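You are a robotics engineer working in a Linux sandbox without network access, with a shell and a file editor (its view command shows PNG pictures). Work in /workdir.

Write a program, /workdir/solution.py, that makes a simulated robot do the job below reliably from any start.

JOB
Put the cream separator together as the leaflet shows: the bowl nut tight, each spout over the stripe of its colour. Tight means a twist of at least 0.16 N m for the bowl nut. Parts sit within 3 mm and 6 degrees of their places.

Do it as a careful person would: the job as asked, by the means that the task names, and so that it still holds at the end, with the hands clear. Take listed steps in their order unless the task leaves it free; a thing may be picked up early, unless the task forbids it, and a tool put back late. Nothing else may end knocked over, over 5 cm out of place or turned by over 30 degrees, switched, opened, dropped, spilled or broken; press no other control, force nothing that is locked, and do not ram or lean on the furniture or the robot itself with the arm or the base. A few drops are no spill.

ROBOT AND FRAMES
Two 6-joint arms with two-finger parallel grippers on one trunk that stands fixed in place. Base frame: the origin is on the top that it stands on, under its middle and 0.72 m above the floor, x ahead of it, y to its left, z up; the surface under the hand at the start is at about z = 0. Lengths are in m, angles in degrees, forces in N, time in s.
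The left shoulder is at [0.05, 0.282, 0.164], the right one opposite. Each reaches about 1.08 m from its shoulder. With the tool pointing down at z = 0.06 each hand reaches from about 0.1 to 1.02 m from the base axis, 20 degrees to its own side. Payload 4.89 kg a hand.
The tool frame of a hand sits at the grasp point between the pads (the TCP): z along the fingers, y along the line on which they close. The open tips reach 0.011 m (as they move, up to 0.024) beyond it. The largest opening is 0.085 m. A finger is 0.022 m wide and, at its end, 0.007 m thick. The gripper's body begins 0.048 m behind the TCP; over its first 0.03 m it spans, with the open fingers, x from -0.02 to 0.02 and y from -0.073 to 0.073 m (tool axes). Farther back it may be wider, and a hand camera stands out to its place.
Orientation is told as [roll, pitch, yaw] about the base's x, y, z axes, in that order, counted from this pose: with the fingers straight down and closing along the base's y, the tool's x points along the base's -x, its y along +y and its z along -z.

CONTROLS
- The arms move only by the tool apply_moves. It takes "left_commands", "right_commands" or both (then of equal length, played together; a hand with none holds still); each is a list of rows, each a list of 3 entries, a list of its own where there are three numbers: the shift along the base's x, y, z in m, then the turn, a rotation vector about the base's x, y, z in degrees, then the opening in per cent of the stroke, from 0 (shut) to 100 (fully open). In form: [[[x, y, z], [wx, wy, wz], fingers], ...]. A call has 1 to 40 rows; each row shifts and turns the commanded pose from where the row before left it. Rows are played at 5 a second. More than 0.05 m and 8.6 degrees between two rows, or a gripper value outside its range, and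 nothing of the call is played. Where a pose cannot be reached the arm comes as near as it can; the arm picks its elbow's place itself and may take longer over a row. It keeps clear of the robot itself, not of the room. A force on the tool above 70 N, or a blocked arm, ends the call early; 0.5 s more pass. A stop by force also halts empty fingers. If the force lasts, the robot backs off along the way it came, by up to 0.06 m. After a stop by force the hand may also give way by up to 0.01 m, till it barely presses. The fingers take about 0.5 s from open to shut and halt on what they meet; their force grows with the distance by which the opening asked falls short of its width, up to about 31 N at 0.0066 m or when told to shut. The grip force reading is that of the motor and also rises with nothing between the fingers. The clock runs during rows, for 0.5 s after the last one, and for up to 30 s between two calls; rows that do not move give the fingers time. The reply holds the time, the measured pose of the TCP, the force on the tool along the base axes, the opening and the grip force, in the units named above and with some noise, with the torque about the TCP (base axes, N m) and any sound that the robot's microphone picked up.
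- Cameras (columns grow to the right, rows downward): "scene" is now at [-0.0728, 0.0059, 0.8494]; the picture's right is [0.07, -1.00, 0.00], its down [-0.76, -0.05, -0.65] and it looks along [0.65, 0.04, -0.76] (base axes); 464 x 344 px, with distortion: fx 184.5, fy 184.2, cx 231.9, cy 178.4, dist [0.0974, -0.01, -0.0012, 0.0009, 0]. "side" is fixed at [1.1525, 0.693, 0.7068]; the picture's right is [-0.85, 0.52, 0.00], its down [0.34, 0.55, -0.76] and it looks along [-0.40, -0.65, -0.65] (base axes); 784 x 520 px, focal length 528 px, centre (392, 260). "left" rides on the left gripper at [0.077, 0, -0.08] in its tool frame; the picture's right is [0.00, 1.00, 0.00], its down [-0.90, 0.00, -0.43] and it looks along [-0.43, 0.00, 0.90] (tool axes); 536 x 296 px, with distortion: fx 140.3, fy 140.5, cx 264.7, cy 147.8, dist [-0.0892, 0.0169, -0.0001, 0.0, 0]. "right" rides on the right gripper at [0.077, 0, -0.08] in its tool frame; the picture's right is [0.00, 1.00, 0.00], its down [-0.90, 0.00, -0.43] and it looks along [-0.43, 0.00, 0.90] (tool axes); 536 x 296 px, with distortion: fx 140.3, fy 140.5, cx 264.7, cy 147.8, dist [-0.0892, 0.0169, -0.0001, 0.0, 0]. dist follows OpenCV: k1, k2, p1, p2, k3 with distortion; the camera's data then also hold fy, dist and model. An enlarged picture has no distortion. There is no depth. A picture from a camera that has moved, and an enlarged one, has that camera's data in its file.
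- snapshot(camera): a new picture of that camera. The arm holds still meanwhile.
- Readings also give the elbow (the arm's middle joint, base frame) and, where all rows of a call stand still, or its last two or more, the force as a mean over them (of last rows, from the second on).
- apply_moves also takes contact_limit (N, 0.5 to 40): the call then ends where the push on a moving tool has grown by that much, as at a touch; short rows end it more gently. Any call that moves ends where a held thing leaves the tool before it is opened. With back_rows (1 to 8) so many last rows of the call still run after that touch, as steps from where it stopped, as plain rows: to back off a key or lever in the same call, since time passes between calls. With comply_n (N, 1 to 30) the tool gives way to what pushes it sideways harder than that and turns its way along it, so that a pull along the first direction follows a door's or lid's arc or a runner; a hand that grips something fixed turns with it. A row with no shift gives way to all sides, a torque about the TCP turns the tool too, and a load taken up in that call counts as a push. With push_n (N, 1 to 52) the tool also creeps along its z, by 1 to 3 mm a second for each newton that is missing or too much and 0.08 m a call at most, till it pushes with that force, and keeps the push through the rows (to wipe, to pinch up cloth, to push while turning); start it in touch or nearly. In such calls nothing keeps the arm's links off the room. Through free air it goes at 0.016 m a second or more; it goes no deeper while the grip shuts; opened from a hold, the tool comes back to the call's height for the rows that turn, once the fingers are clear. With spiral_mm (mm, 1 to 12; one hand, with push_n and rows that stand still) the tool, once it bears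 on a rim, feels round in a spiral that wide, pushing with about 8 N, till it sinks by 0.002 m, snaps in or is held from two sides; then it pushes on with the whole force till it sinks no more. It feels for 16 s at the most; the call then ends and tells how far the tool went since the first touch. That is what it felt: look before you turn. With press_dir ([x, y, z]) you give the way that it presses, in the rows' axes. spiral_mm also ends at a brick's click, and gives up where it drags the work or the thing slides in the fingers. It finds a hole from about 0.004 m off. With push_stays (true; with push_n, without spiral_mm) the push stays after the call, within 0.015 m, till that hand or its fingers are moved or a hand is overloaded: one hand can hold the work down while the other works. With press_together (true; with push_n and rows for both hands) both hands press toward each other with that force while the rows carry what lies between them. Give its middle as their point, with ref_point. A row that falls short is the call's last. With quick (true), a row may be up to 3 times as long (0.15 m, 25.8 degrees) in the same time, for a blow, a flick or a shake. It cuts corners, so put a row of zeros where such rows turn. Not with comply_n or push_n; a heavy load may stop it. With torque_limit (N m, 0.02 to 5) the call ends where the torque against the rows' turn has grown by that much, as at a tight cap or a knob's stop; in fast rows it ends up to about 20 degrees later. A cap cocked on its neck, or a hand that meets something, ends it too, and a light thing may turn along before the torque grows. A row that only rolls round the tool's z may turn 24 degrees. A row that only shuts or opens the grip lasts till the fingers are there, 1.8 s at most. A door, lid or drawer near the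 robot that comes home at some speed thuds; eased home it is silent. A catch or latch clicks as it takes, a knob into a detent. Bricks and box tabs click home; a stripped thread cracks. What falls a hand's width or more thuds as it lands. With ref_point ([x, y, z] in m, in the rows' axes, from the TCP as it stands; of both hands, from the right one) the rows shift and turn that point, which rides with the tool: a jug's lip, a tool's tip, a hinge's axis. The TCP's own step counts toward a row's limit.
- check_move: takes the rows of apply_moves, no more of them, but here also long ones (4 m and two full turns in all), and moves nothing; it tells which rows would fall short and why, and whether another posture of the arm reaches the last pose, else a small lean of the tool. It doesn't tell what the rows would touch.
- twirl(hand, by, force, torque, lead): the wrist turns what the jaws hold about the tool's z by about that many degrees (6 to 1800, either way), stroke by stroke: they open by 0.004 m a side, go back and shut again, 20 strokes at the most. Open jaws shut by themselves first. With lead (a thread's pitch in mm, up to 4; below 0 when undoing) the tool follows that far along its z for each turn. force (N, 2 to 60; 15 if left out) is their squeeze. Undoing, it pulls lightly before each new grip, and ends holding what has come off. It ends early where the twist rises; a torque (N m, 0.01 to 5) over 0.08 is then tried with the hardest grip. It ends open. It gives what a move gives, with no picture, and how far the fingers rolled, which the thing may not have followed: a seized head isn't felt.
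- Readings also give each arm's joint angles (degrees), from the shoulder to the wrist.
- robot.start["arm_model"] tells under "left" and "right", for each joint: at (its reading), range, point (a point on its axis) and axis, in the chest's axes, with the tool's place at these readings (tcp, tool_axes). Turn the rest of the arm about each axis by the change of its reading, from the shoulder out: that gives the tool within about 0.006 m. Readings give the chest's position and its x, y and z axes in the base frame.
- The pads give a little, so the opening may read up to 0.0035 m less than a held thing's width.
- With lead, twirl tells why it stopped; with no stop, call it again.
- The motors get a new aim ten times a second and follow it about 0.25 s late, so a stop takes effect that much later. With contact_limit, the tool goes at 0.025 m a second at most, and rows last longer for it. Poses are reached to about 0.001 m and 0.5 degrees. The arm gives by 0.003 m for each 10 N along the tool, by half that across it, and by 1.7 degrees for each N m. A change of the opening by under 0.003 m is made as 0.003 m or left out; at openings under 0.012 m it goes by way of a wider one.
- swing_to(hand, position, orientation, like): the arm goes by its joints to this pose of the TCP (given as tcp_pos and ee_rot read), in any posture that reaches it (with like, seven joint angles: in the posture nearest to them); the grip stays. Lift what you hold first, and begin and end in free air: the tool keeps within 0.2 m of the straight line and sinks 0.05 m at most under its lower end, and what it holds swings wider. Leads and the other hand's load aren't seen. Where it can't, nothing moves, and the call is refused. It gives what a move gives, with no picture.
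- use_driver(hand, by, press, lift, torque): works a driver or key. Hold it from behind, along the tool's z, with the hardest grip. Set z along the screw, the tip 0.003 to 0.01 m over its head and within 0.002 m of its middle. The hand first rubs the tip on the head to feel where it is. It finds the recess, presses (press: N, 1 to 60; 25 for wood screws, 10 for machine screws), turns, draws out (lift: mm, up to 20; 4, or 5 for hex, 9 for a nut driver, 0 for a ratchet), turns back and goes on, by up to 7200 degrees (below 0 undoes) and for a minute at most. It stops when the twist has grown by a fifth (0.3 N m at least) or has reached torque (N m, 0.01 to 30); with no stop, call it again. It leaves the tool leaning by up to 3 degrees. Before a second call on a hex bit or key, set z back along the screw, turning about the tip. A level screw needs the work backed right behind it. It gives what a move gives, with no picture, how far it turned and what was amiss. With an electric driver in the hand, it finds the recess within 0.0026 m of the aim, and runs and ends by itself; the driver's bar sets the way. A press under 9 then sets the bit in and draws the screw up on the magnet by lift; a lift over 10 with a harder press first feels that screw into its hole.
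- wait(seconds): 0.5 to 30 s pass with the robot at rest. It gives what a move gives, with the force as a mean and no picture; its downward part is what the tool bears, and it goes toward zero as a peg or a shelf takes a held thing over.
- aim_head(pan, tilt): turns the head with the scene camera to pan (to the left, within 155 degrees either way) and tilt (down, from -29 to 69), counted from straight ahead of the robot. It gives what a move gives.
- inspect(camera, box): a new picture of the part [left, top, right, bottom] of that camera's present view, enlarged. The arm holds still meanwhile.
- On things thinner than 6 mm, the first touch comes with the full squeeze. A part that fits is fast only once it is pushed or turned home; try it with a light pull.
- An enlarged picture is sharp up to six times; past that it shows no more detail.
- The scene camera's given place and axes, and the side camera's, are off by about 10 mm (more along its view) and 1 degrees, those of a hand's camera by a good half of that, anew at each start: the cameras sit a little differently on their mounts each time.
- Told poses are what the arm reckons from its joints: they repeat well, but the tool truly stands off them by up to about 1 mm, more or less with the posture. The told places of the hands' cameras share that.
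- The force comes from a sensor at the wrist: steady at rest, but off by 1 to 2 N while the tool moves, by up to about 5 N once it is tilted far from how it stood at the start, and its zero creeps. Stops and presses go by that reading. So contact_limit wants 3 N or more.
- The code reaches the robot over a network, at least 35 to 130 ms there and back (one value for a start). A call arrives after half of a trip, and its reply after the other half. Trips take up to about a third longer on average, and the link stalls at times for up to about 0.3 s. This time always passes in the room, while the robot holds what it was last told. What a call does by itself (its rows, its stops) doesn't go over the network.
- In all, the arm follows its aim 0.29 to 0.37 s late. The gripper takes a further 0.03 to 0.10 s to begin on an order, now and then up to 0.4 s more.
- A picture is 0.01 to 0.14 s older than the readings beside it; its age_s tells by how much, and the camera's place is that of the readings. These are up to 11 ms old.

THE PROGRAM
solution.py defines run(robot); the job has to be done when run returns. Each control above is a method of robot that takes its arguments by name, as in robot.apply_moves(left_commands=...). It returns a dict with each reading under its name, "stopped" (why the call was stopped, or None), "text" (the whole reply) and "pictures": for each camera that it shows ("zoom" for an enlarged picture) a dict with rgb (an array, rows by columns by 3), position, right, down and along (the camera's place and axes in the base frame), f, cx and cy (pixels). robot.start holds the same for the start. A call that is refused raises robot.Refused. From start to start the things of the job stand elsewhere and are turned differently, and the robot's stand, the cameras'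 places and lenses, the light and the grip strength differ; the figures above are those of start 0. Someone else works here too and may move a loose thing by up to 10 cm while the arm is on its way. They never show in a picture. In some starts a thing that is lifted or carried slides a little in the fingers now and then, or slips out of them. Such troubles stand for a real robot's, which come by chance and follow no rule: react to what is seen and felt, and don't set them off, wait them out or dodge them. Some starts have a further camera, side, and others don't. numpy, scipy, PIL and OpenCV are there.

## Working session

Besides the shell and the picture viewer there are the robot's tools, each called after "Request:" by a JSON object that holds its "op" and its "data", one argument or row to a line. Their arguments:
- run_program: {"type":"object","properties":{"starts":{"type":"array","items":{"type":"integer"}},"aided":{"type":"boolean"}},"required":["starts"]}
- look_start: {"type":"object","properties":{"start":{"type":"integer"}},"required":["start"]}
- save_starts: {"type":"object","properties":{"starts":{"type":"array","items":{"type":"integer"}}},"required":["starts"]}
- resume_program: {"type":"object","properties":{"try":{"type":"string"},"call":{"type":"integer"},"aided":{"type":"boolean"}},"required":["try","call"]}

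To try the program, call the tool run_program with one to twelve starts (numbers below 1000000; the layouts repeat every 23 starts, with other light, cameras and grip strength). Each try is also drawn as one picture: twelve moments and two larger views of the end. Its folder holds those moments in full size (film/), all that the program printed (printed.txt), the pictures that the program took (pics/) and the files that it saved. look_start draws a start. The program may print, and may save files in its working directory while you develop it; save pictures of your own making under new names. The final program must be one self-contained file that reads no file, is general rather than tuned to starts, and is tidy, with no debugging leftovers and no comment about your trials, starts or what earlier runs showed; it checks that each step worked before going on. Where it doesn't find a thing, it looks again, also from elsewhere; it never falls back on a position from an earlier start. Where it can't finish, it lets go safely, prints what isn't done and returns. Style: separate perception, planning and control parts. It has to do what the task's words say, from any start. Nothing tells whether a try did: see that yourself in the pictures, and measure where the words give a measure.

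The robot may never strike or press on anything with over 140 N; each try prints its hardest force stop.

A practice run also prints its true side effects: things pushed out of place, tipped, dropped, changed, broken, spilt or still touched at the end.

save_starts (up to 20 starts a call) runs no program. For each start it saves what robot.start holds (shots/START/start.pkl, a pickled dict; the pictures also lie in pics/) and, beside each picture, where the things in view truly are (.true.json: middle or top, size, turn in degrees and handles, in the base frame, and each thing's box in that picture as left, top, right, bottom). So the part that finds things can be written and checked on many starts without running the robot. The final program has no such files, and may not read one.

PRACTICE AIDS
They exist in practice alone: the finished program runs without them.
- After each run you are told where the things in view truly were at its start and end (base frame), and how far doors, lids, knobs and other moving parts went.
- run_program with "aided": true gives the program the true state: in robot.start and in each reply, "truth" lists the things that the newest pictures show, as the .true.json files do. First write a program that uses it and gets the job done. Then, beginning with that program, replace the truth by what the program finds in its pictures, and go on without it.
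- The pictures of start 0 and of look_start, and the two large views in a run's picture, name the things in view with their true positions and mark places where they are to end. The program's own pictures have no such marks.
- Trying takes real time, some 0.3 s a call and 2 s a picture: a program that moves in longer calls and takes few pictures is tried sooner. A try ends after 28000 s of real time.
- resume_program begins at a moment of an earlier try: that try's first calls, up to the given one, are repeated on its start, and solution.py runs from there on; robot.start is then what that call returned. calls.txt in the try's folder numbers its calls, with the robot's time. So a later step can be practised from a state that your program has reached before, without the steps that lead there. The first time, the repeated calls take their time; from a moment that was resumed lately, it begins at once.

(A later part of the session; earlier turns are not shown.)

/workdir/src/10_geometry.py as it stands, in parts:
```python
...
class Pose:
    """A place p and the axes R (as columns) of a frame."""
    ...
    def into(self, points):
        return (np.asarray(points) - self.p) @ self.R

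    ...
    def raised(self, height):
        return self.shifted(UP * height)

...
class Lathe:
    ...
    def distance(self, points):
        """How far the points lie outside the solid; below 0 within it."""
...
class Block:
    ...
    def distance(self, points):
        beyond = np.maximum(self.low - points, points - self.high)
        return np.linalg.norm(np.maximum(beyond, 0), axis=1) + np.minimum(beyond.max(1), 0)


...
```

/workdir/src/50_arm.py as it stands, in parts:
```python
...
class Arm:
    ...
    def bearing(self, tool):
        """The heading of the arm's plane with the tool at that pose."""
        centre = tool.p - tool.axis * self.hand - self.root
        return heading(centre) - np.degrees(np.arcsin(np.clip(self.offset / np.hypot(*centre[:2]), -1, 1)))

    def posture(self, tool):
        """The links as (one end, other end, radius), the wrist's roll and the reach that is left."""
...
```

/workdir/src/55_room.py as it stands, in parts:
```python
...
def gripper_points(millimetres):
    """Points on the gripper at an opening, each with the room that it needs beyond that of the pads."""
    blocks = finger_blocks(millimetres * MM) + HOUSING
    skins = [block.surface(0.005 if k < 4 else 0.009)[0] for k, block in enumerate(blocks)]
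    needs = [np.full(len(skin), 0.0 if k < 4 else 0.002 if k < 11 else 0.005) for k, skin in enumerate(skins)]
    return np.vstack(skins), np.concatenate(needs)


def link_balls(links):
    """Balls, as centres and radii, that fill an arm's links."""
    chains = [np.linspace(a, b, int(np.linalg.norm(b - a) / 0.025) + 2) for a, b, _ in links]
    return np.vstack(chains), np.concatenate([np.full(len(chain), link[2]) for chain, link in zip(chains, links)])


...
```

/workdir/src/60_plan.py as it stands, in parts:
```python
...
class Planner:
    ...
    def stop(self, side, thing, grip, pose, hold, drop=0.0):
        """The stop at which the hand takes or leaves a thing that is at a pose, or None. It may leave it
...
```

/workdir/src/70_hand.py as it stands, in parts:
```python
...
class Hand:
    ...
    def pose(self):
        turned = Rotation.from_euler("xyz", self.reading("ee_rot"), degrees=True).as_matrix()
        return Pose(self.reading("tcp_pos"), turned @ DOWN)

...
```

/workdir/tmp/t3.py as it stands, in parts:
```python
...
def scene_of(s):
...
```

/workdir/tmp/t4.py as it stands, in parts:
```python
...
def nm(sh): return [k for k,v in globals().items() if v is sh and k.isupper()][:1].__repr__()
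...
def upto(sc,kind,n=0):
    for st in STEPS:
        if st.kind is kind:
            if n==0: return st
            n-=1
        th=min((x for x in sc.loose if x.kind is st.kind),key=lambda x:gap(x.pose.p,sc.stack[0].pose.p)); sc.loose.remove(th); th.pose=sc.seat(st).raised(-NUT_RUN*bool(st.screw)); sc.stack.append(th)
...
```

```bash
cd /workdir && cat src/50_arm.py src/55_room.py src/60_plan.py src/70_hand.py
```

```text
# --------------------------------------------------------------------------- planning: the arms

SPARE_REACH = 0.008


class Arm:
    """The kinematics of one arm with its elbow up, measured off the robot's own model."""

    def __init__(self, model, chest):
        point, axis = np.array(model["point"]) + chest, np.array(model["axis"])
        self.root, side = point[0], axis[1]
        centre = point[5] + axis[5] * ((point[6] - point[5]) @ axis[5])
        flat = point - np.outer((point - self.root) @ side, side)
        self.upper, self.fore = np.linalg.norm(flat[3] - flat[1]), np.linalg.norm(flat[4] - flat[3])
        self.upper_offset, self.fore_offset, self.offset = (np.array([point[1], point[3], centre]) - self.root) @ side
        self.wrist = np.linalg.norm(centre - point[5])
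        self.hand = np.linalg.norm(np.array(model["tcp"]) + chest - centre)
        self.roll_range = model["range"][6][1] - 5

    def bearing(self, tool):
        """The heading of the arm's plane with the tool at that pose."""
        centre = tool.p - tool.axis * self.hand - self.root
        return heading(centre) - np.degrees(np.arcsin(np.clip(self.offset / np.hypot(*centre[:2]), -1, 1)))

    def posture(self, tool):
        """The links as (one end, other end, radius), the wrist's roll and the reach that is left."""
        bearing = self.bearing(tool)
        out, side = level(bearing), level(bearing + 90)
        centre = tool.p - tool.axis * self.hand
        across = np.cross(tool.axis, side)
        forward = unit(across)
        wrist = centre - forward * self.wrist
        target = wrist - side * self.offset - self.root
        span = np.linalg.norm(target)
        spare = self.upper + self.fore - span if np.linalg.norm(across) > 0.4 and span > 0.3 else -1.0
        opening = np.arccos(np.clip((self.upper ** 2 + span ** 2 - self.fore ** 2) / (2 * self.upper * span), -1, 1))
        rise = np.arctan2(target[2], target @ out) + opening
        elbow = self.root + self.upper * (out * np.cos(rise) + UP * np.sin(rise))
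        inner = side * np.sign(self.offset)
        links = [(self.root + side * self.upper_offset, elbow + side * self.upper_offset, 0.056),
                 (elbow + side * self.upper_offset + inner * 0.02, elbow, 0.062),
                 (elbow + side * self.fore_offset, self.root + target + side * self.fore_offset, 0.045),
                 (self.root + target - inner * 0.02, wrist, 0.047),
                 (wrist - forward * 0.02, centre, 0.047),
                 (centre - tool.axis * 0.02, tool.p - tool.axis * 0.125, 0.047)]
        roll = np.degrees(np.arctan2(-tool.R[:, 1] @ forward, tool.R[:, 1] @ np.cross(forward, tool.axis)))
        return links, roll, spare

    def strain(self, tool):
        """A cost for a pose that grows as the arm nears the end of its reach or of its roll."""
        _, roll, spare = self.posture(tool)
        if spare < SPARE_REACH or abs(roll) > self.roll_range - 8:
            return np.inf
        return max(0.0, 1 - spare / 0.05) * 2 + (roll / self.roll_range) ** 4

    def glide(self, a, b, shift=0.045, swing=8.0):
        """Tool poses after a up to b, turning the way round that the wrist's range allows."""
        ends = np.array([tool_angles(a.R), tool_angles(b.R)])
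        for angles, tool in zip(ends, (a, b)):
            straight = self.bearing(tool) + self.posture(tool)[1]
            angles[0] = straight + wrap(angles[0] - straight)
        turning = np.linalg.norm(ends[1] - ends[0])
        count = max(1, int(np.ceil(max(np.linalg.norm(b.p - a.p) / shift, turning / swing) - 1e-9)))
        return [Pose(a.p + (b.p - a.p) * s, tool_axes(*(ends[0] + (ends[1] - ends[0]) * s)))
                for s in np.arange(1, count + 1) / count]
# --------------------------------------------------------------------------- planning: free space

CLOSE, WIDE = 0.002, 0.014
TRAVEL_FLOOR = 0.10


@lru_cache(maxsize=None)
def gripper_points(millimetres):
    """Points on the gripper at an opening, each with the room that it needs beyond that of the pads."""
    blocks = finger_blocks(millimetres * MM) + HOUSING
    skins = [block.surface(0.005 if k < 4 else 0.009)[0] for k, block in enumerate(blocks)]
    needs = [np.full(len(skin), 0.0 if k < 4 else 0.002 if k < 11 else 0.005) for k, skin in enumerate(skins)]
    return np.vstack(skins), np.concatenate(needs)


def link_balls(links):
    """Balls, as centres and radii, that fill an arm's links."""
    chains = [np.linspace(a, b, int(np.linalg.norm(b - a) / 0.025) + 2) for a, b, _ in links]
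    return np.vstack(chains), np.concatenate([np.full(len(chain), link[2]) for chain, link in zip(chains, links)])


def load_points(shape, held):
    """Some points on a shape that is held at a pose in the tool's frame."""
    return held.out(shape.skin[::len(shape.skin) // 500 + 1])


class Room:
    """What one arm has to keep clear of: solids as (shape, pose), the table top and the other arm's links.
    It travels above all that stands loose on the table, since that may have been moved."""

    def __init__(self, arm, solids, other):
        self.arm, self.solids, self.other = arm, solids, link_balls(other)

    def _clearance(self, points, needs, enough, floor):
        least = min(enough, (points[:, 2] - needs).min() - floor)
        low, high = points.min(0) - needs.max() - enough, points.max(0) + needs.max() + enough
        for shape, pose in self.solids:
            if least < 0:
                break
            middle = pose.out(shape.middle)
            if (middle > low - shape.radius).all() and (middle < high + shape.radius).all():
                inside = pose.into(points)
                reach = (needs + least)[:, None]
                near = ((inside > shape.bounds.low - reach) & (inside < shape.bounds.high + reach)).all(1)
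                if near.any():
                    least = min(least, (shape.distance(inside[near]) - needs[near]).min())
        return least

    def fits_arm(self, tool):
        """Whether the arm reaches a pose with its links clear."""
        links, roll, spare = self.arm.posture(tool)
        if spare < SPARE_REACH or abs(roll) > self.arm.roll_range:
            return False
        centres, radii = link_balls(links)
        apart = np.linalg.norm(centres[:, None] - self.other[0], axis=2) - radii[:, None] - self.other[1]
        return apart.min() > WIDE and self._clearance(centres, radii + 0.004, CLOSE, 0.0) >= 0

    def clearance(self, tool, width, load=None, enough=WIDE, floor=0.0):
        """The least free space round the gripper and the points that it carries; -1 if the arm can't be there."""
        if not self.fits_arm(tool):
            return -1.0
        points, needs = gripper_points(round(width / MM))
        if load is not None:
            points, needs = np.vstack([points, load]), np.pad(needs, (0, len(load)))
        return self._clearance(tool.out(points), needs, enough, floor)

    def roomy(self, tool, width, load=None, margin=WIDE):
        """Whether the hand can travel through a pose."""
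        return self.clearance(tool, width, load, margin, TRAVEL_FLOOR) >= margin

    def hover(self, tool, width, is_good, way=UP):
        """The nearest good pose on a free straight way off a pose, or None."""
        for far in np.arange(0.008, 0.25, 0.008):
            there = tool.shifted(way * far)
            if self.clearance(there, width, None, CLOSE) < CLOSE:
                break
            if far > 0.03 and is_good(there):
                return there
        return None

    def passable(self, a, b, width, load):
        """Whether the straight way between two poses is free; its start is taken for granted."""
        path = self.arm.glide(a, b, 0.018, 8.0)
        return all(self.roomy(tool, width, load, WIDE - 0.003) for tool in path[::-4] + path)

    def route(self, a, b, width, load=None):
        """The corners of a short free way from a to b, or None."""
        nodes = [end.raised(rise) for end in (a, b) for rise in (0.04, 0.09, 0.15, 0.23)]
        halfway = self.arm.glide(a, b)
        for tool, (pull, inward), height in product((a, halfway[len(halfway) // 2], b), ((0.08, 0), (0.2, 0), (0.15, 0.12)),
                                                    (0.2, 0.3, 0.42)):
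            shift = -level(self.arm.bearing(tool)) * pull - [0, inward * np.sign(self.arm.root[1]), 0]
            nodes.append(Pose([*(tool.p + shift)[:2], height], tool.R))
        if self.passable(a, b, width, load):
            return [b]
        nodes = [b, a] + [node for node in nodes if self.roomy(node, width, load)]
        queue, came = [(0.0, 0.0, 1, 1)], {}
        while queue:
            _, cost, k, last = heapq.heappop(queue)
            if k in came or (k != last and not self.passable(nodes[last], nodes[k], width, load)):
                continue
            came[k] = last
            if k == 0:
                corners = []
                while k != 1:
                    corners, k = [nodes[k], *corners], came[k]
                return corners
            for j in set(range(len(nodes))) - set(came):
                further = cost + np.linalg.norm(nodes[j].p - nodes[k].p) + 0.05
                heapq.heappush(queue, (further + np.linalg.norm(nodes[j].p - b.p), further, j, k))
        return None

    def vantage(self, camera, target, distance, turned):
        """A free pose of the open hand from which its camera looks down on the target, and how far it
        leans for that; or None. The hand is turned so far from the arm's bearing."""
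        bearing = self.arm.bearing(Pose(target, DOWN))
        for lean, sideways in [(0, 0), *product((12, 24, 36), (0, -50, 50))]:
            R = spin(level(bearing + sideways - 90) * np.radians(lean)) @ tool_axes(bearing + turned)
            tool = Pose(target - R @ (turn("y", -15) @ UP * distance + camera.p), R)
            if self.roomy(tool, STROKE):
                return tool, lean
        return None
# --------------------------------------------------------------------------- planning: grips and transfers

OTHER = {"left": "right", "right": "left"}
AZIMUTHS = range(0, 360, 15)


@dataclass
class Stop:
    """A pose of the tool at a part, and the pose off it where its free travel ends and begins."""
    tool: Pose
    hover: Pose
    cost: float = 0.0


@dataclass
class Transfer:
    """How a hand takes a thing from where it is to a goal. The hold is the tool's pose in the thing's frame."""
    side: str
    grip: Grip
    point: np.ndarray
    hold: Pose
    pick: Stop
    place: Stop
    goal: Pose


class Planner:
    """Chooses hands, grips and poses. While one arm works, the other is taken to be parked."""

    def __init__(self, scene, arms):
        self.scene, self.arms = scene, arms
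        self.parks = {side: Pose((0.45, y, 0.43), tool_axes(0)) for side, y in (("left", 0.42), ("right", -0.29))}

    def room(self, side, without=None, plus=(), other=None):
        other = other or self.parks[OTHER[side]]
        solids = self.scene.solids(without) + self.scene.keep_outs + [(TURNING_HAND, other), *plus]
        return Room(self.arms[side], solids, self.arms[OTHER[side]].posture(other)[0])

    def stop(self, side, thing, grip, pose, hold, drop=0.0):
        """The stop at which the hand takes or leaves a thing that is at a pose, or None. It may leave it
        up to some drop higher, where the fingers have room."""
        bare, full = self.room(side, thing), self.room(side, thing, [(thing.kind.shape, pose)])
        floor = min(pose.out(thing.kind.shape.skin)[:, 2].min(), BOARD) - 0.0025
        for rise in np.arange(0, drop + 1e-6, 0.001):
            tool = (pose * hold).raised(rise)
            if all(bare.clearance(tool, width, None, CLOSE, floor) >= CLOSE for width in (grip.opening, grip.width)):
                break
        else:
            return None
        load = load_points(thing.kind.shape, hold.inverse())
        hover = bare.hover(tool, grip.opening, lambda at: bare.roomy(at, grip.width, load) and full.roomy(at, grip.opening))
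        tight = 1 - bare.clearance(tool.raised(0.006), grip.opening, None, 0.01) / 0.01
        return hover and Stop(tool, hover, 3 * tight + 60 * rise)

    def holds(self, kind, final):
        """Ways to hold a kind of thing as (cost, grip, pitch, its holds all round)."""
        for rank, grip in enumerate(kind.grips):
            for (order, pitch), wall in product(enumerate(grip.pitches), (1, -1) if grip.radius else (1,)):
                holds = [grip.tool(azimuth, pitch, wall) for azimuth in AZIMUTHS
                         if not kind.has_tube or abs(wrap(azimuth + 90 * wall)) > 40]
                if grip.fits or not final:
                    yield 1.5 * rank + 0.2 * order, grip, pitch, holds

    def transfer(self, thing, start, goal, step=None, shunned=()):
        """The best way to take a thing from a start to a goal in one grip, or None. Tool poses near
        those shunned are the last choice."""
        queue, ways, stops = [], [], {}
        for side, (cost, grip, pitch, holds) in product(self.arms, list(self.holds(thing.kind, step))):
            arm, screw = self.arms[side], step.screw if step else 0
            picks = [arm.strain(start * hold) + 3 * sum(np.trace(tool.R.T @ start.R @ hold.R) > 2.3 for tool in shunned)
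                     for hold in holds]
            places = [arm.strain(goal * hold) if arm.posture(goal * hold)[1] - screw > -arm.roll_range else np.inf
                      for hold in holds]
            for (i, first), (j, second) in product(enumerate(picks), enumerate(places)):
                if first + second < np.inf and (i == j or not thing.kind.has_tube and goal.tilt < 45):
                    turning = np.arccos(np.clip((start * holds[i]).R[:, 1] @ (goal * holds[j]).R[:, 1], -1, 1))
                    queue.append((cost + first + second + 0.15 * turning, len(ways), i, j, False))
            ways.append((side, grip, pitch, holds))
        heapq.heapify(queue)
        routes = 0
        while queue and routes < 6:
            cost, way, i, j, checked = heapq.heappop(queue)
            side, grip, pitch, holds = ways[way]
            for key, pose, drop in (((way, i, 0), start, 0.0), ((way, j, 1), goal, grip.drop)):
                if key not in stops:
                    stops[key] = self.stop(side, thing, grip, pose, holds[key[1]], drop)
                if not stops[key]:
                    break
            else:
                pick, place = stops[way, i, 0], stops[way, j, 1]
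                if not checked:
                    heapq.heappush(queue, (cost + pick.cost + place.cost, way, i, j, True))
                    continue
                routes += 1
                if self.room(side, thing).route(pick.hover, place.hover, grip.width,
                                                load_points(thing.kind.shape, holds[i].inverse())):
                    return Transfer(side, grip, grip.point(pitch), holds[i], pick, place, goal * holds[j] * holds[i].inverse())
        return None

    def free_rests(self, thing):
        """Poses in which a thing can be set down on the board, at a few spots with the most room round them."""
        others = [other for other in self.scene.solids(thing)]
        spots = np.array(self.scene.spots)
        room = np.min([shape.distance(pose.into(spots + UP * 0.012)) for shape, pose in others], axis=0)
        far = np.linalg.norm(spots - self.scene.stack[0].pose.p + [0.1, 0, 0], axis=1)
        chosen = []
        for spot in spots[np.argsort(0.2 * far - np.minimum(room, thing.kind.shape.radius + 0.02))]:
            if len(chosen) < 4 and all(gap(spot, other) > 0.1 for other in chosen):
                chosen.append(spot)
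        for spot, direction in product(chosen, (180, 90, 270, 0) if thing.kind.has_tube or thing.kind is stopper else (0,)):
            pose = Pose(spot, turn("z", direction))
            if thing.kind is stopper:
                pose = lying(STOPPER, spot + UP * 0.009, direction, 84)
            points = pose.out(thing.kind.shape.skin)
            if min(shape.distance(at.into(points)).min() for shape, at in others) > 0.008:
                yield pose

    def relay(self, thing, step, shunned):
        """The way to move a thing to a place on the board from which it can be fitted, or None."""
        for rest in self.free_rests(thing):
            first = self.transfer(thing, thing.pose, rest, None, shunned)
            if first and self.transfer(thing, rest, self.scene.seat(step), step):
                return first
        return None

    def tightening(self, nut_thing, hood_thing):
        """The hand that turns the nut with its stop, and the other hand's stop at the hood; or None."""
        options = []
        for side, arm in self.arms.items():
            hold = nut.grips[0].tool(arm.bearing(Pose(nut_thing.pose.p, DOWN)), 0)
            turner = self.stop(side, nut_thing, nut.grips[0], Pose(nut_thing.pose.p), hold)
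            if turner:
                room = self.room(OTHER[side], None, other=turner.tool.raised(nut_thing.pose.p[2] * 0 - NUT_RUN))
                holds = [HOOD_HOLD.tool(azimuth, pitch) for azimuth in AZIMUTHS for pitch in HOOD_HOLD.pitches]
                options += [(side, turner, room, Pose(hood_thing.pose.p) * hold) for hold in holds]
        best = None
        for side, turner, room, tool in options:
            cost = room.arm.strain(tool) + self.arms[side].strain(turner.tool)
            if cost < (best[2].cost if best else np.inf):
                free = room.clearance(tool, STROKE, None, 0.006)
                for rise in (0.4, 0.8) if free >= CLOSE else ():
                    hover = room.hover(tool, STROKE, lambda at: room.roomy(at, STROKE), unit(UP * rise - tool.axis))
                    if hover and room.route(self.parks[OTHER[side]], hover, STROKE):
                        best = side, turner, Stop(tool, hover, cost)
                        break
        return best
# --------------------------------------------------------------------------- control: one hand


class Hand:
    """One arm's gripper and camera. It keeps track of the pose and the opening that were ordered."""

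    def __init__(self, robot, side, readings):
        self.robot, self.side, self.readings = robot, side, readings
        self.arm = Arm(readings["arm_model"][side], np.array(readings["chest position"]))
        self.aim, self.opening = self.pose, STROKE
        self.lens = robot.snapshot(camera=side)["pictures"][side]
        self.told_camera = self.pose.inverse() * View(self.lens).told
        self.mount = Pose()

    def reading(self, name):
        return np.array(self.readings[f"{self.side}_{name}"])

    @property
    def pose(self):
        turned = Rotation.from_euler("xyz", self.reading("ee_rot"), degrees=True).as_matrix()
        return Pose(self.reading("tcp_pos"), turned @ DOWN)

    @property
    def width(self):
        return float(self.reading("gripper_width"))

    @property
    def force(self):
        return self.reading("contact_force")

    def call(self, control, **arguments):
        reply = getattr(self.robot, control)(**arguments)
        self.readings.update(reply)
        return reply

    def play(self, path, opening=None, rest=0, **options):
        """Moves through the poses of a path, one to a row. Returns why it stopped short, or None."""
        if opening is not None:
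            self.opening = min(max(opening, 0.0), STROKE)
        poses = [self.aim, *path]
        poses += poses[-1:] * rest
        rows = [[(b.p - a.p).tolist(), Rotation.from_matrix(b.R @ a.R.T).as_rotvec(degrees=True).tolist(),
                 100 * self.opening / STROKE] for a, b in zip(poses, poses[1:])]
        for first in range(0, len(rows), 40):
            reply = self.call("apply_moves", **{f"{self.side}_commands": rows[first:first + 40]}, **options)
            if reply["stopped"] or "out of reach" in reply["text"]:
                self.aim = self.pose
                return reply["stopped"] or "out of reach"
        self.aim = self.pose if "push_n" in options or "comply_n" in options else poses[-1]
        return None

    def go(self, *goals, step=0.045, **options):
        """Moves in straight lines from goal to goal."""
        path = [self.aim]
        for goal in goals:
            path += self.arm.glide(path[-1], goal, step)
        return self.play(path[1:], **options)

    def fingers(self, opening):
        """Moves the fingers alone and returns the opening that they reach."""
        self.play([], opening, rest=1)
        return self.width

    def picture(self, points):
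        """An enlarged picture of the part of the camera's view that holds the points, or None."""
        q = (self.pose * self.told_camera * self.mount).into(points)
        q = q[q[:, 2] > 0.02]
        if not len(q):
            return None
        flat, (k1, k2) = q[:, :2] / q[:, 2:], self.lens.get("dist", (0, 0))[:2]
        square = np.minimum((flat ** 2).sum(1, keepdims=True), 5)
        uv = flat * (1 + k1 * square + k2 * square ** 2) * self.lens["f"] + [self.lens["cx"], self.lens["cy"]]
        size = np.shape(self.lens["rgb"])[1::-1]
        low, high = np.clip(uv.min(0) - 2, 0, size), np.clip(uv.max(0) + 3, 0, size)
        if (high - low).min() < 10:
            return None
        reply = self.robot.inspect(camera=self.side, box=[int(x) for x in (*low, *high)])
        return View(reply["pictures"]["zoom"], self.mount, self.pose, self.width)
```

```bash
cd /workdir && cat tmp/t1.py tmp/t3.py tmp/t4.py dev/exp.py dev/off.py dev/load.py solution.py
```

```text
exec(open('/workdir/dev/off.py').read())
REG=Block((.46,-.68,0),(1.04,.55,0))
for s in STARTS[int(sys.argv[1])::2]:
    d=load(s); t=time.time(); sc=Scene(); V=d['views']('survey')
    c=sc.candidates(V,base,REG); sc.stack.append(Thing(base,c[0].pose))
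    sc.add_loose(V,ON_BOARD,REG); lf=find_leaflet(d['views']('leaf')); sc.mark_board(); t1=time.time()-t
    tr=[t for t in d['start'] if t['name']=='tap stopper'][0]
    C=sc.candidates(V,stopper,sc.board)
    print(s,round(t1),round(time.time()-t),'missing',[k.name for k in ON_BOARD if sc.lacks(k)],[f'{f.support:.2f}/{np.linalg.norm(f.pose.out(STOPPER.middle)-tr["centre"])*1000:.0f}mm/t{f.pose.tilt:.0f}' for f in C[:4]])
    R=lambda h:between(UP,level(h)*np.sin(np.radians(tr['tilt']))+UP*np.cos(np.radians(tr['tilt'])))
    ok=[f.pose for f in C if np.linalg.norm(f.pose.out(STOPPER.middle)-tr["centre"])<.006]
    sp=ok[0] if ok else lying(STOPPER,A(tr['centre']),tr['yaw']-90,tr['tilt'])
    pickle.dump(dict(base=vars(c[0].pose),leaf=vars(lf.pose),loose=[(t.kind.name,vars(t.pose)) for t in sc.loose]+[('stopper',vars(sp))],model=d['model'],chest=d['chest']),open(f'tmp/scene{s}.pkl','wb'))
exec(open('/workdir/dev/off.py').read())
KN={k.name:k for k in (*ON_BOARD,stopper)}
def scene_of(s):
    d=pickle.load(open(f'tmp/scene{s}.pkl','rb')); sc=Scene(); sc.stack=[Thing(base,Pose(**d['base']))]
    sc.loose=[Thing(KN[n],Pose(**p)) for n,p in d['loose'] if n!='stopper']; sc.mark_board(); sc.loose.append(Thing(stopper,Pose(**dict(d['loose'])['stopper'])))
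    for t in sc.loose:
        if t.kind is not stopper: t.pose.p[2]=t.kind.height
        if t.kind.perch: sc.fixed.append((t.kind.perch,Pose((*t.pose.p[:2],BOARD))))
    B=sc.stack[0].pose.p; B[2]=.01
    sc.fixed.append((LEAFLET,Pose(**d['leaf']))); sc.keep_outs.append((DASHER_BLADES,Pose(B*[1,1,0]+[-.515,-.17,0]))); sc.stripes={milk_spout:270,cream_spout:90}
    return sc,Planner(sc,{h:Arm(d['model'][h],A(d['chest'])) for h in('left','right')})
def desc(p):
    a,b=tool_angles(p.pick.tool.R),tool_angles(p.place.tool.R); return f'{p.side[0]} y{a[0]:.0f}>{b[0]:.0f} p{a[1]:.0f}'+(f'>{b[1]:.0f}' if abs(a[1]-b[1])>2 else '')+f' c{p.pick.cost:.1f},{p.place.cost:.1f}'
if __name__=='__main__':
  for s in map(int,sys.argv[1:]):
    sc,pl=scene_of(s); out=[]; print('start',s,np.round(sc.stack[0].pose.p,3),'parks',[pl.room(h).roomy(pl.parks[h],STROKE) for h in OTHER])
    for st in STEPS:
        t=time.time(); th=min((x for x in sc.loose if x.kind is st.kind),key=lambda x:gap(x.pose.p,sc.stack[0].pose.p)); txt=''
        p=pl.transfer(th,th.pose,sc.seat(st),st)
        if not p:
            r=pl.relay(th,st,())
            if r: txt='RELAY '+desc(r)+' then '; th.pose=squared(th.kind,r.goal); p=pl.transfer(th,th.pose,sc.seat(st),st)
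        out.append(f'{st.kind.name.split()[-1]} {txt}{desc(p) if p else "NONE"} {time.time()-t:.0f}s')
        sc.loose.remove(th); th.pose=sc.seat(st); sc.stack.append(th)
        if st.screw:
            t=time.time(); b=pl.tightening(th,sc.stack[-2]); out.append(f'TIGHT {b and (b[0],np.round(tool_angles(b[2].tool.R)),round(b[2].cost,1))} {time.time()-t:.0f}s'); th.pose=th.pose.raised(-NUT_RUN)
    print('   ',' | '.join(out),flush=True)
import sys; sys.argv=sys.argv[:1]
exec(open('/workdir/tmp/t3.py').read())
from collections import Counter
def why(pl,side,th,grip,pose,hold,drop=0):
    room=pl.room(side,th); tool=(pose*hold).raised(drop); links,roll,spare=room.arm.posture(tool)
    if spare<SPARE_REACH or abs(roll)>162: return 'reach'
    c,r=link_balls(links)
    for sh,p in room.solids:
        if (sh.distance(p.into(c))-r-.004).min()<0: return 'link:'+nm(sh)
    if not room.fits_arm(tool): return 'other'
    for w in (grip.opening,grip.width):
        P,N=gripper_points(round(w/MM)); P=tool.out(P)
        for sh,p in room.solids:
            d=sh.distance(p.into(P))-N
            if d.min()<CLOSE: return f'grip:{nm(sh)}:{d.min()*1000:.0f}:need{N[d.argmin()]*1000:.0f}'
    return 'ok' if pl.stop(side,th,grip,pose,hold,drop) else 'hover/floor'
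def nm(sh): return [k for k,v in globals().items() if v is sh and k.isupper()][:1].__repr__()
def table(pl,th,pose,drop=0,sides=OTHER):
    for side in sides:
        for c,g,pitch,holds in pl.holds(th.kind,None): print(side,g.height,pitch,dict(Counter(why(pl,side,th,g,pose,h,drop) for h in holds)))
def upto(sc,kind,n=0):
    for st in STEPS:
        if st.kind is kind:
            if n==0: return st
            n-=1
        th=min((x for x in sc.loose if x.kind is st.kind),key=lambda x:gap(x.pose.p,sc.stack[0].pose.p)); sc.loose.remove(th); th.pose=sc.seat(st).raised(-NUT_RUN*bool(st.screw)); sc.stack.append(th)
get=lambda sc,k:[t for t in sc.loose if t.kind is k][0]
"experiment harness on top of src"
exec(open('/workdir/dev/load.py').read())
import cv2
A=np.array
def drum(c,rad,hgt):
    a=np.linspace(0,2*np.pi,16); return np.vstack([np.c_[rad*np.cos(a),rad*np.sin(a),a*0+z] for z in(-hgt,hgt)])+c
class Loud:
    def __init__(s,robot): s.r=robot; s.start=robot.start; s.Refused=robot.Refused; s.seen=set(); s.truth={}; s.n=0
    def __getattr__(s,name):
        def f(**k):
            r=getattr(s.r,name)(**k); s.n+=1
            for l in r['text'].split('\n'):
                if name not in('inspect','snapshot') and not l.startswith(('left_','right_','time','chest','head','left joints','right joints','stops so','hardest')): print('  >',l[:200].replace("the commanded pose now lies on the row's line, as far along as the tool got",''))
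            for t in r.get('truth') or []: s.truth[t['name']]=t
            return r
        return f
class X:
    def __init__(s,robot,start=0):
        s.robot=Loud(robot); rd=dict(pickle.load(open(f'/workdir/shots/{start}/start.pkl','rb'))); s.sidecam=rd['pictures']['side']; rd.update(robot.wait(seconds=.5)); s.rd=rd
        s.L,s.R=Hand(s.robot,'left',rd),Hand(s.robot,'right',rd); s.log=[]
        for h in (s.L,s.R): h.opening=STROKE if h.width>.084 else (h.width if h.reading('grasp_force')<8 else 0)
        if start==0:
            m=pickle.load(open('/workdir/tmp/mm0.pkl','rb'))
            for h in (s.L,s.R): h.mount=Pose(**m[h.side])
    def show(s,h,tag=''):
        print(tag,f"t {s.rd['time']} n {s.robot.n} p",h.reading('tcp_pos'),'rot',np.round(tool_angles(h.pose.R),1),'F',h.force,'M',h.reading('moment'),'w',h.width,'gf',h.reading('grasp_force'))
    def look(s,h,c,rad,tag='',hgt=None):
        v=h.picture(drum(A(c),rad,rad if hgt is None else hgt))
        if v is not None: s.keep(v,tag,h.side)
        return v
    def keep(s,v,tag,side):
        s.log.append(dict(tag=tag,hand=side,tcp=v.tool and (v.tool.p,v.tool.R),w=v.width,pic=dict(rgb=v.rgb.astype(np.uint8),position=v.told.p,right=v.told.R[:,0],down=v.told.R[:,1],along=v.told.R[:,2],f=v.f,cx=v.centre[0]+.5,cy=v.centre[1]+.5),
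            tools={h.side:(h.pose.p,h.pose.R,h.width) for h in (s.L,s.R)}))
    def side(s,c,rad,tag=''):
        L=s.sidecam; Rc=np.column_stack([L['right'],L['down'],L['along']]); q=(A(c)-L['position'])@Rc
        uv=q[:2]/q[2]*L['f']+[L['cx'],L['cy']]; m=rad/q[2]*L['f']+10
        z=s.robot.inspect(camera='side',box=[int(max(0,uv[0]-m)),int(max(0,uv[1]-m)),int(min(784,uv[0]+m)),int(min(520,uv[1]+m))])
        s.keep(View(z['pictures']['zoom']),tag,'side')
    def tr(s,*names):
        for n in names:
            t=s.robot.truth.get(n)
            if t: print('   truth',n,t['centre'],'tilt',t['tilt'],'yaw',t['yaw'],'z',t['foot_top_z'],t['size'])
    def save(s): pickle.dump(s.log,open('log.pkl','wb'))
def gripat(c,zc,yaw,pitch,depth,off=(0,0,0),w=.03):
    "tool whose pad point `depth` behind the tips (on the tool axis) is at c+zc+off"
    R=tool_axes(yaw,pitch); return Pose(A(c)+UP*zc+off-R[:,2]*(finger_reach(w)-depth),R)
"offline access to the survey data"
exec(open('/workdir/dev/load.py').read())
sys.path.insert(0,'/workdir/dev'); from mont import mont,lab
import time
A=np.array; np.set_printoptions(precision=4,suppress=True,linewidth=200)
STARTS=[2,5,8,9,11,13,14,17,18]
def load(s,run='015'):
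    d=pickle.load(open(f'/workdir/runs/{run}_start{s}/log.pkl','rb'))
    try: mm=pickle.load(open(f'/workdir/tmp/mm{s}.pkl','rb'))
    except Exception: mm=None
    for e in d['log']: e['v']=View(e['pic'],mm and Pose(**mm[e['hand']]),Pose(*e['tcp']),e['w'])
    d['views']=lambda tag,hand=None:[e['v'] for e in d['log'] if e['tag']==tag and hand in(None,e['hand'])]
    return d
def draw(v,items,t='',sc=1,gamma=.75,px=7):
    im=lab(cv2.resize(v.rgb.astype(np.uint8),None,fx=sc,fy=sc,interpolation=cv2.INTER_CUBIC),t,gamma)
    for shape,pose in items:
        P,T=v.edges(shape,pose,v.pixel_size(pose.p)*px)
        for u in (v.project(P)+.5)*sc-.5: cv2.circle(im,(int(u[0]*16),int(u[1]*16)),12,(0,255,0),-1,cv2.LINE_AA,4)
    return im
def pm(m): return np.round(m.p*1000,1),np.round(Rotation.from_matrix(m.R).as_rotvec(degrees=True),2)
import glob,pickle,sys
for _f in sorted(glob.glob('/workdir/src/*.py')): exec(compile(open(_f).read(),_f,'exec'))
exec(open('/workdir/dev/exp.py').read())
import os,time
def run(robot):
    rd=dict(robot.start); lo=robot
    L,R=Hand(lo,'left',rd),Hand(lo,'right',rd)
    tr=[t for t in rd['truth'] if t['name']=='green top cone']
    B=A(tr[0]['centre'])*[1,1,0]+[-.030,.195,.01]; H=B*[1,1,0]+[-.515,-.170,0]
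    L.go(Pose((.5,.4,.39),L.pose.R)); R.go(Pose([*R.pose.p[:2],.39],R.pose.R))
    root=R.arm.root
    def at(b,far,z,pitch): 
        Rr=tool_axes(b,pitch); return Pose(root*[1,1,0]+level(b)*far+level(b+90)*.134+UP*z,Rr)
    for far,z,pitch in ((.45,.36,0),(.62,.2,0),(.75,.16,0),(.87,.16,15),(.95,.16,25)):
        R.go(at(3,.6,.38,0)); R.go(at(3,far,max(z,.25),pitch),at(3,far,z,pitch))
        for b in np.arange(0,-30,-1.):
            R.go(at(b,far,z,pitch),rest=1)
            if 'leant' in rd['text']:
                q=H-root; print(far,'contact',R.reading('joint angles')[:2],'along',round(q@level(b),4),'side',round(q@level(b+90),4),rd['text'].split('leant')[1][:30].split('\n')[0]); break
        else: print(far,'free',R.reading('joint angles')[:2])
        R.go(at(3,far,z,pitch),at(3,far,max(z,.25),pitch))
```

View /workdir/start0/pics/000_side.png

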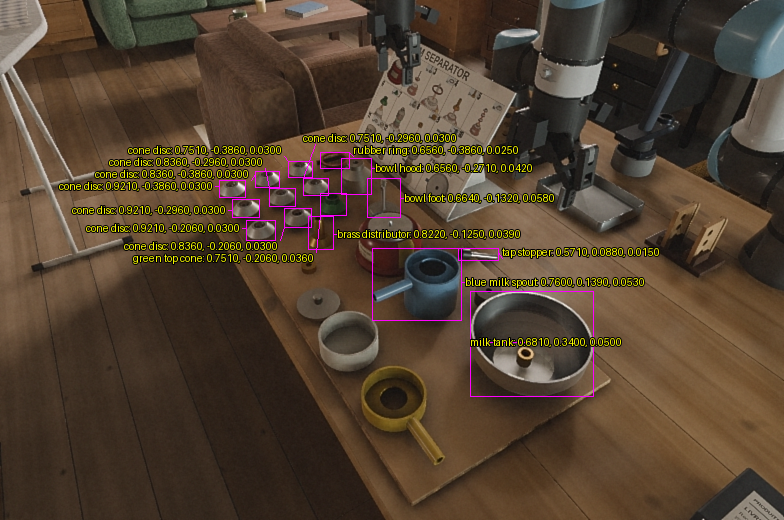

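```bash
cd /workdir && cat > tmp/t5.py <<'E'
exec(open('/workdir/tmp/t4.py').read())
sc,pl=scene_of(13); st=upto(sc,milk_spout); nt=sc.stack[-1]; nt.pose=nt.pose.raised(NUT_RUN); hd=sc.stack[-2]
for side,arm in pl.arms.items():
    hold = nut.grips[0].tool(arm.bearing(Pose(nt.pose.p, DOWN)), 0)
    turner = pl.stop(side, nt, nut.grips[0], Pose(nt.pose.p), hold)
    print(side,bool(turner))
    if not turner: continue
    room=pl.room(OTHER[side],None,other=turner.tool.raised(-NUT_RUN))
    for pitch in (80,75,-80,-75):
        res=[]
        for az in AZIMUTHS:
            tool=Pose(hd.pose.p)*HOOD_HOLD.tool(az,pitch)
            links,roll,spare=room.arm.posture(tool)
            if spare<SPARE_REACH or abs(roll)>162: continue
            c,r=link_balls(links); w=''
            if (c[:,2]-r-.004).min()<0: w='floor%.0f'%((c[:,2]-r-.004).min()*1000)
            for sh,p in room.solids:
                d=(sh.distance(p.into(c))-r-.004).min()
                if d<0: w+=' link'+nm(sh)+'%.0f'%(d*1000)
            apart = (np.linalg.norm(c[:, None] - room.other[0], axis=2) - r[:, None] - room.other[1]).min()
            if apart<WIDE: w+=' other%.0f'%(apart*1000)
            P,N=gripper_points(85); P=tool.out(P)
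            for sh,p in room.solids:
                d=(sh.distance(p.into(P))-N).min()
                if d<CLOSE: w+=' grip'+nm(sh)+'%.0f'%(d*1000)
            res.append((az,w))
        print(' ',pitch,res)
E
python3 tmp/t5.py
```

```text
left True
  80 [(0, "floor-0 link['LEAFLET']-52"), (15, "floor-1 link['LEAFLET']-52"), (30, "floor-1 link['LEAFLET']-52"), (45, " link['LEAFLET']-43"), (60, " link['LEAFLET']-9"), (120, ''), (345, " link['LEAFLET']-29 link['STOPPER']-4")]
  75 [(0, " link['LEAFLET']-51"), (15, " link['LEAFLET']-51"), (30, " link['LEAFLET']-48"), (45, " link['LEAFLET']-37"), (60, " link['LEAFLET']-5"), (75, ''), (120, ''), (330, " link['LEAFLET']-5 link['STOPPER']-14"), (345, " link['LEAFLET']-26")]
  -80 [(300, " grip['TURNING_HAND']-16")]
  -75 [(150, " link['LEAFLET']-5 link['STOPPER']-14 grip['TURNING_HAND']-26"), (240, " link['LEAFLET']-5 grip['TURNING_HAND']-26"), (255, " grip['TURNING_HAND']-26"), (300, " grip['TURNING_HAND']-26")]
right True
  80 [(0, " link['LEAFLET']-13 link['STOPPER']-11"), (15, " link['LEAFLET']-48 link['STOPPER']-53"), (240, " grip['MILK_SPOUT']-3"), (300, " link['TANK']-4 link['HOLDER']-1"), (315, 'floor-0'), (330, 'floor-1'), (345, 'floor-1')]
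  75 [(0, " link['LEAFLET']-7 link['STOPPER']-2"), (15, " link['LEAFLET']-45 link['STOPPER']-30"), (30, " link['LEAFLET']-51 link['STOPPER']-16"), (240, " grip['MILK_SPOUT']-3"), (285, " link['TANK']-26 grip['MILK_SPOUT']-7"), (300, ''), (315, ''), (330, ''), (345, '')]
  -80 [(60, " grip['MILK_SPOUT']-7 grip['TURNING_HAND']-16")]
  -75 [(60, " grip['MILK_SPOUT']-4 grip['TURNING_HAND']-26"), (105, " link['TANK']-26 grip['MILK_SPOUT']-7 grip['TURNING_HAND']-26"), (195, " link['LEAFLET']-45 link['STOPPER']-30 grip['TURNING_HAND']-26"), (210, " link['LEAFLET']-51 link['STOPPER']-16 grip['TURNING_HAND']-26")]
```

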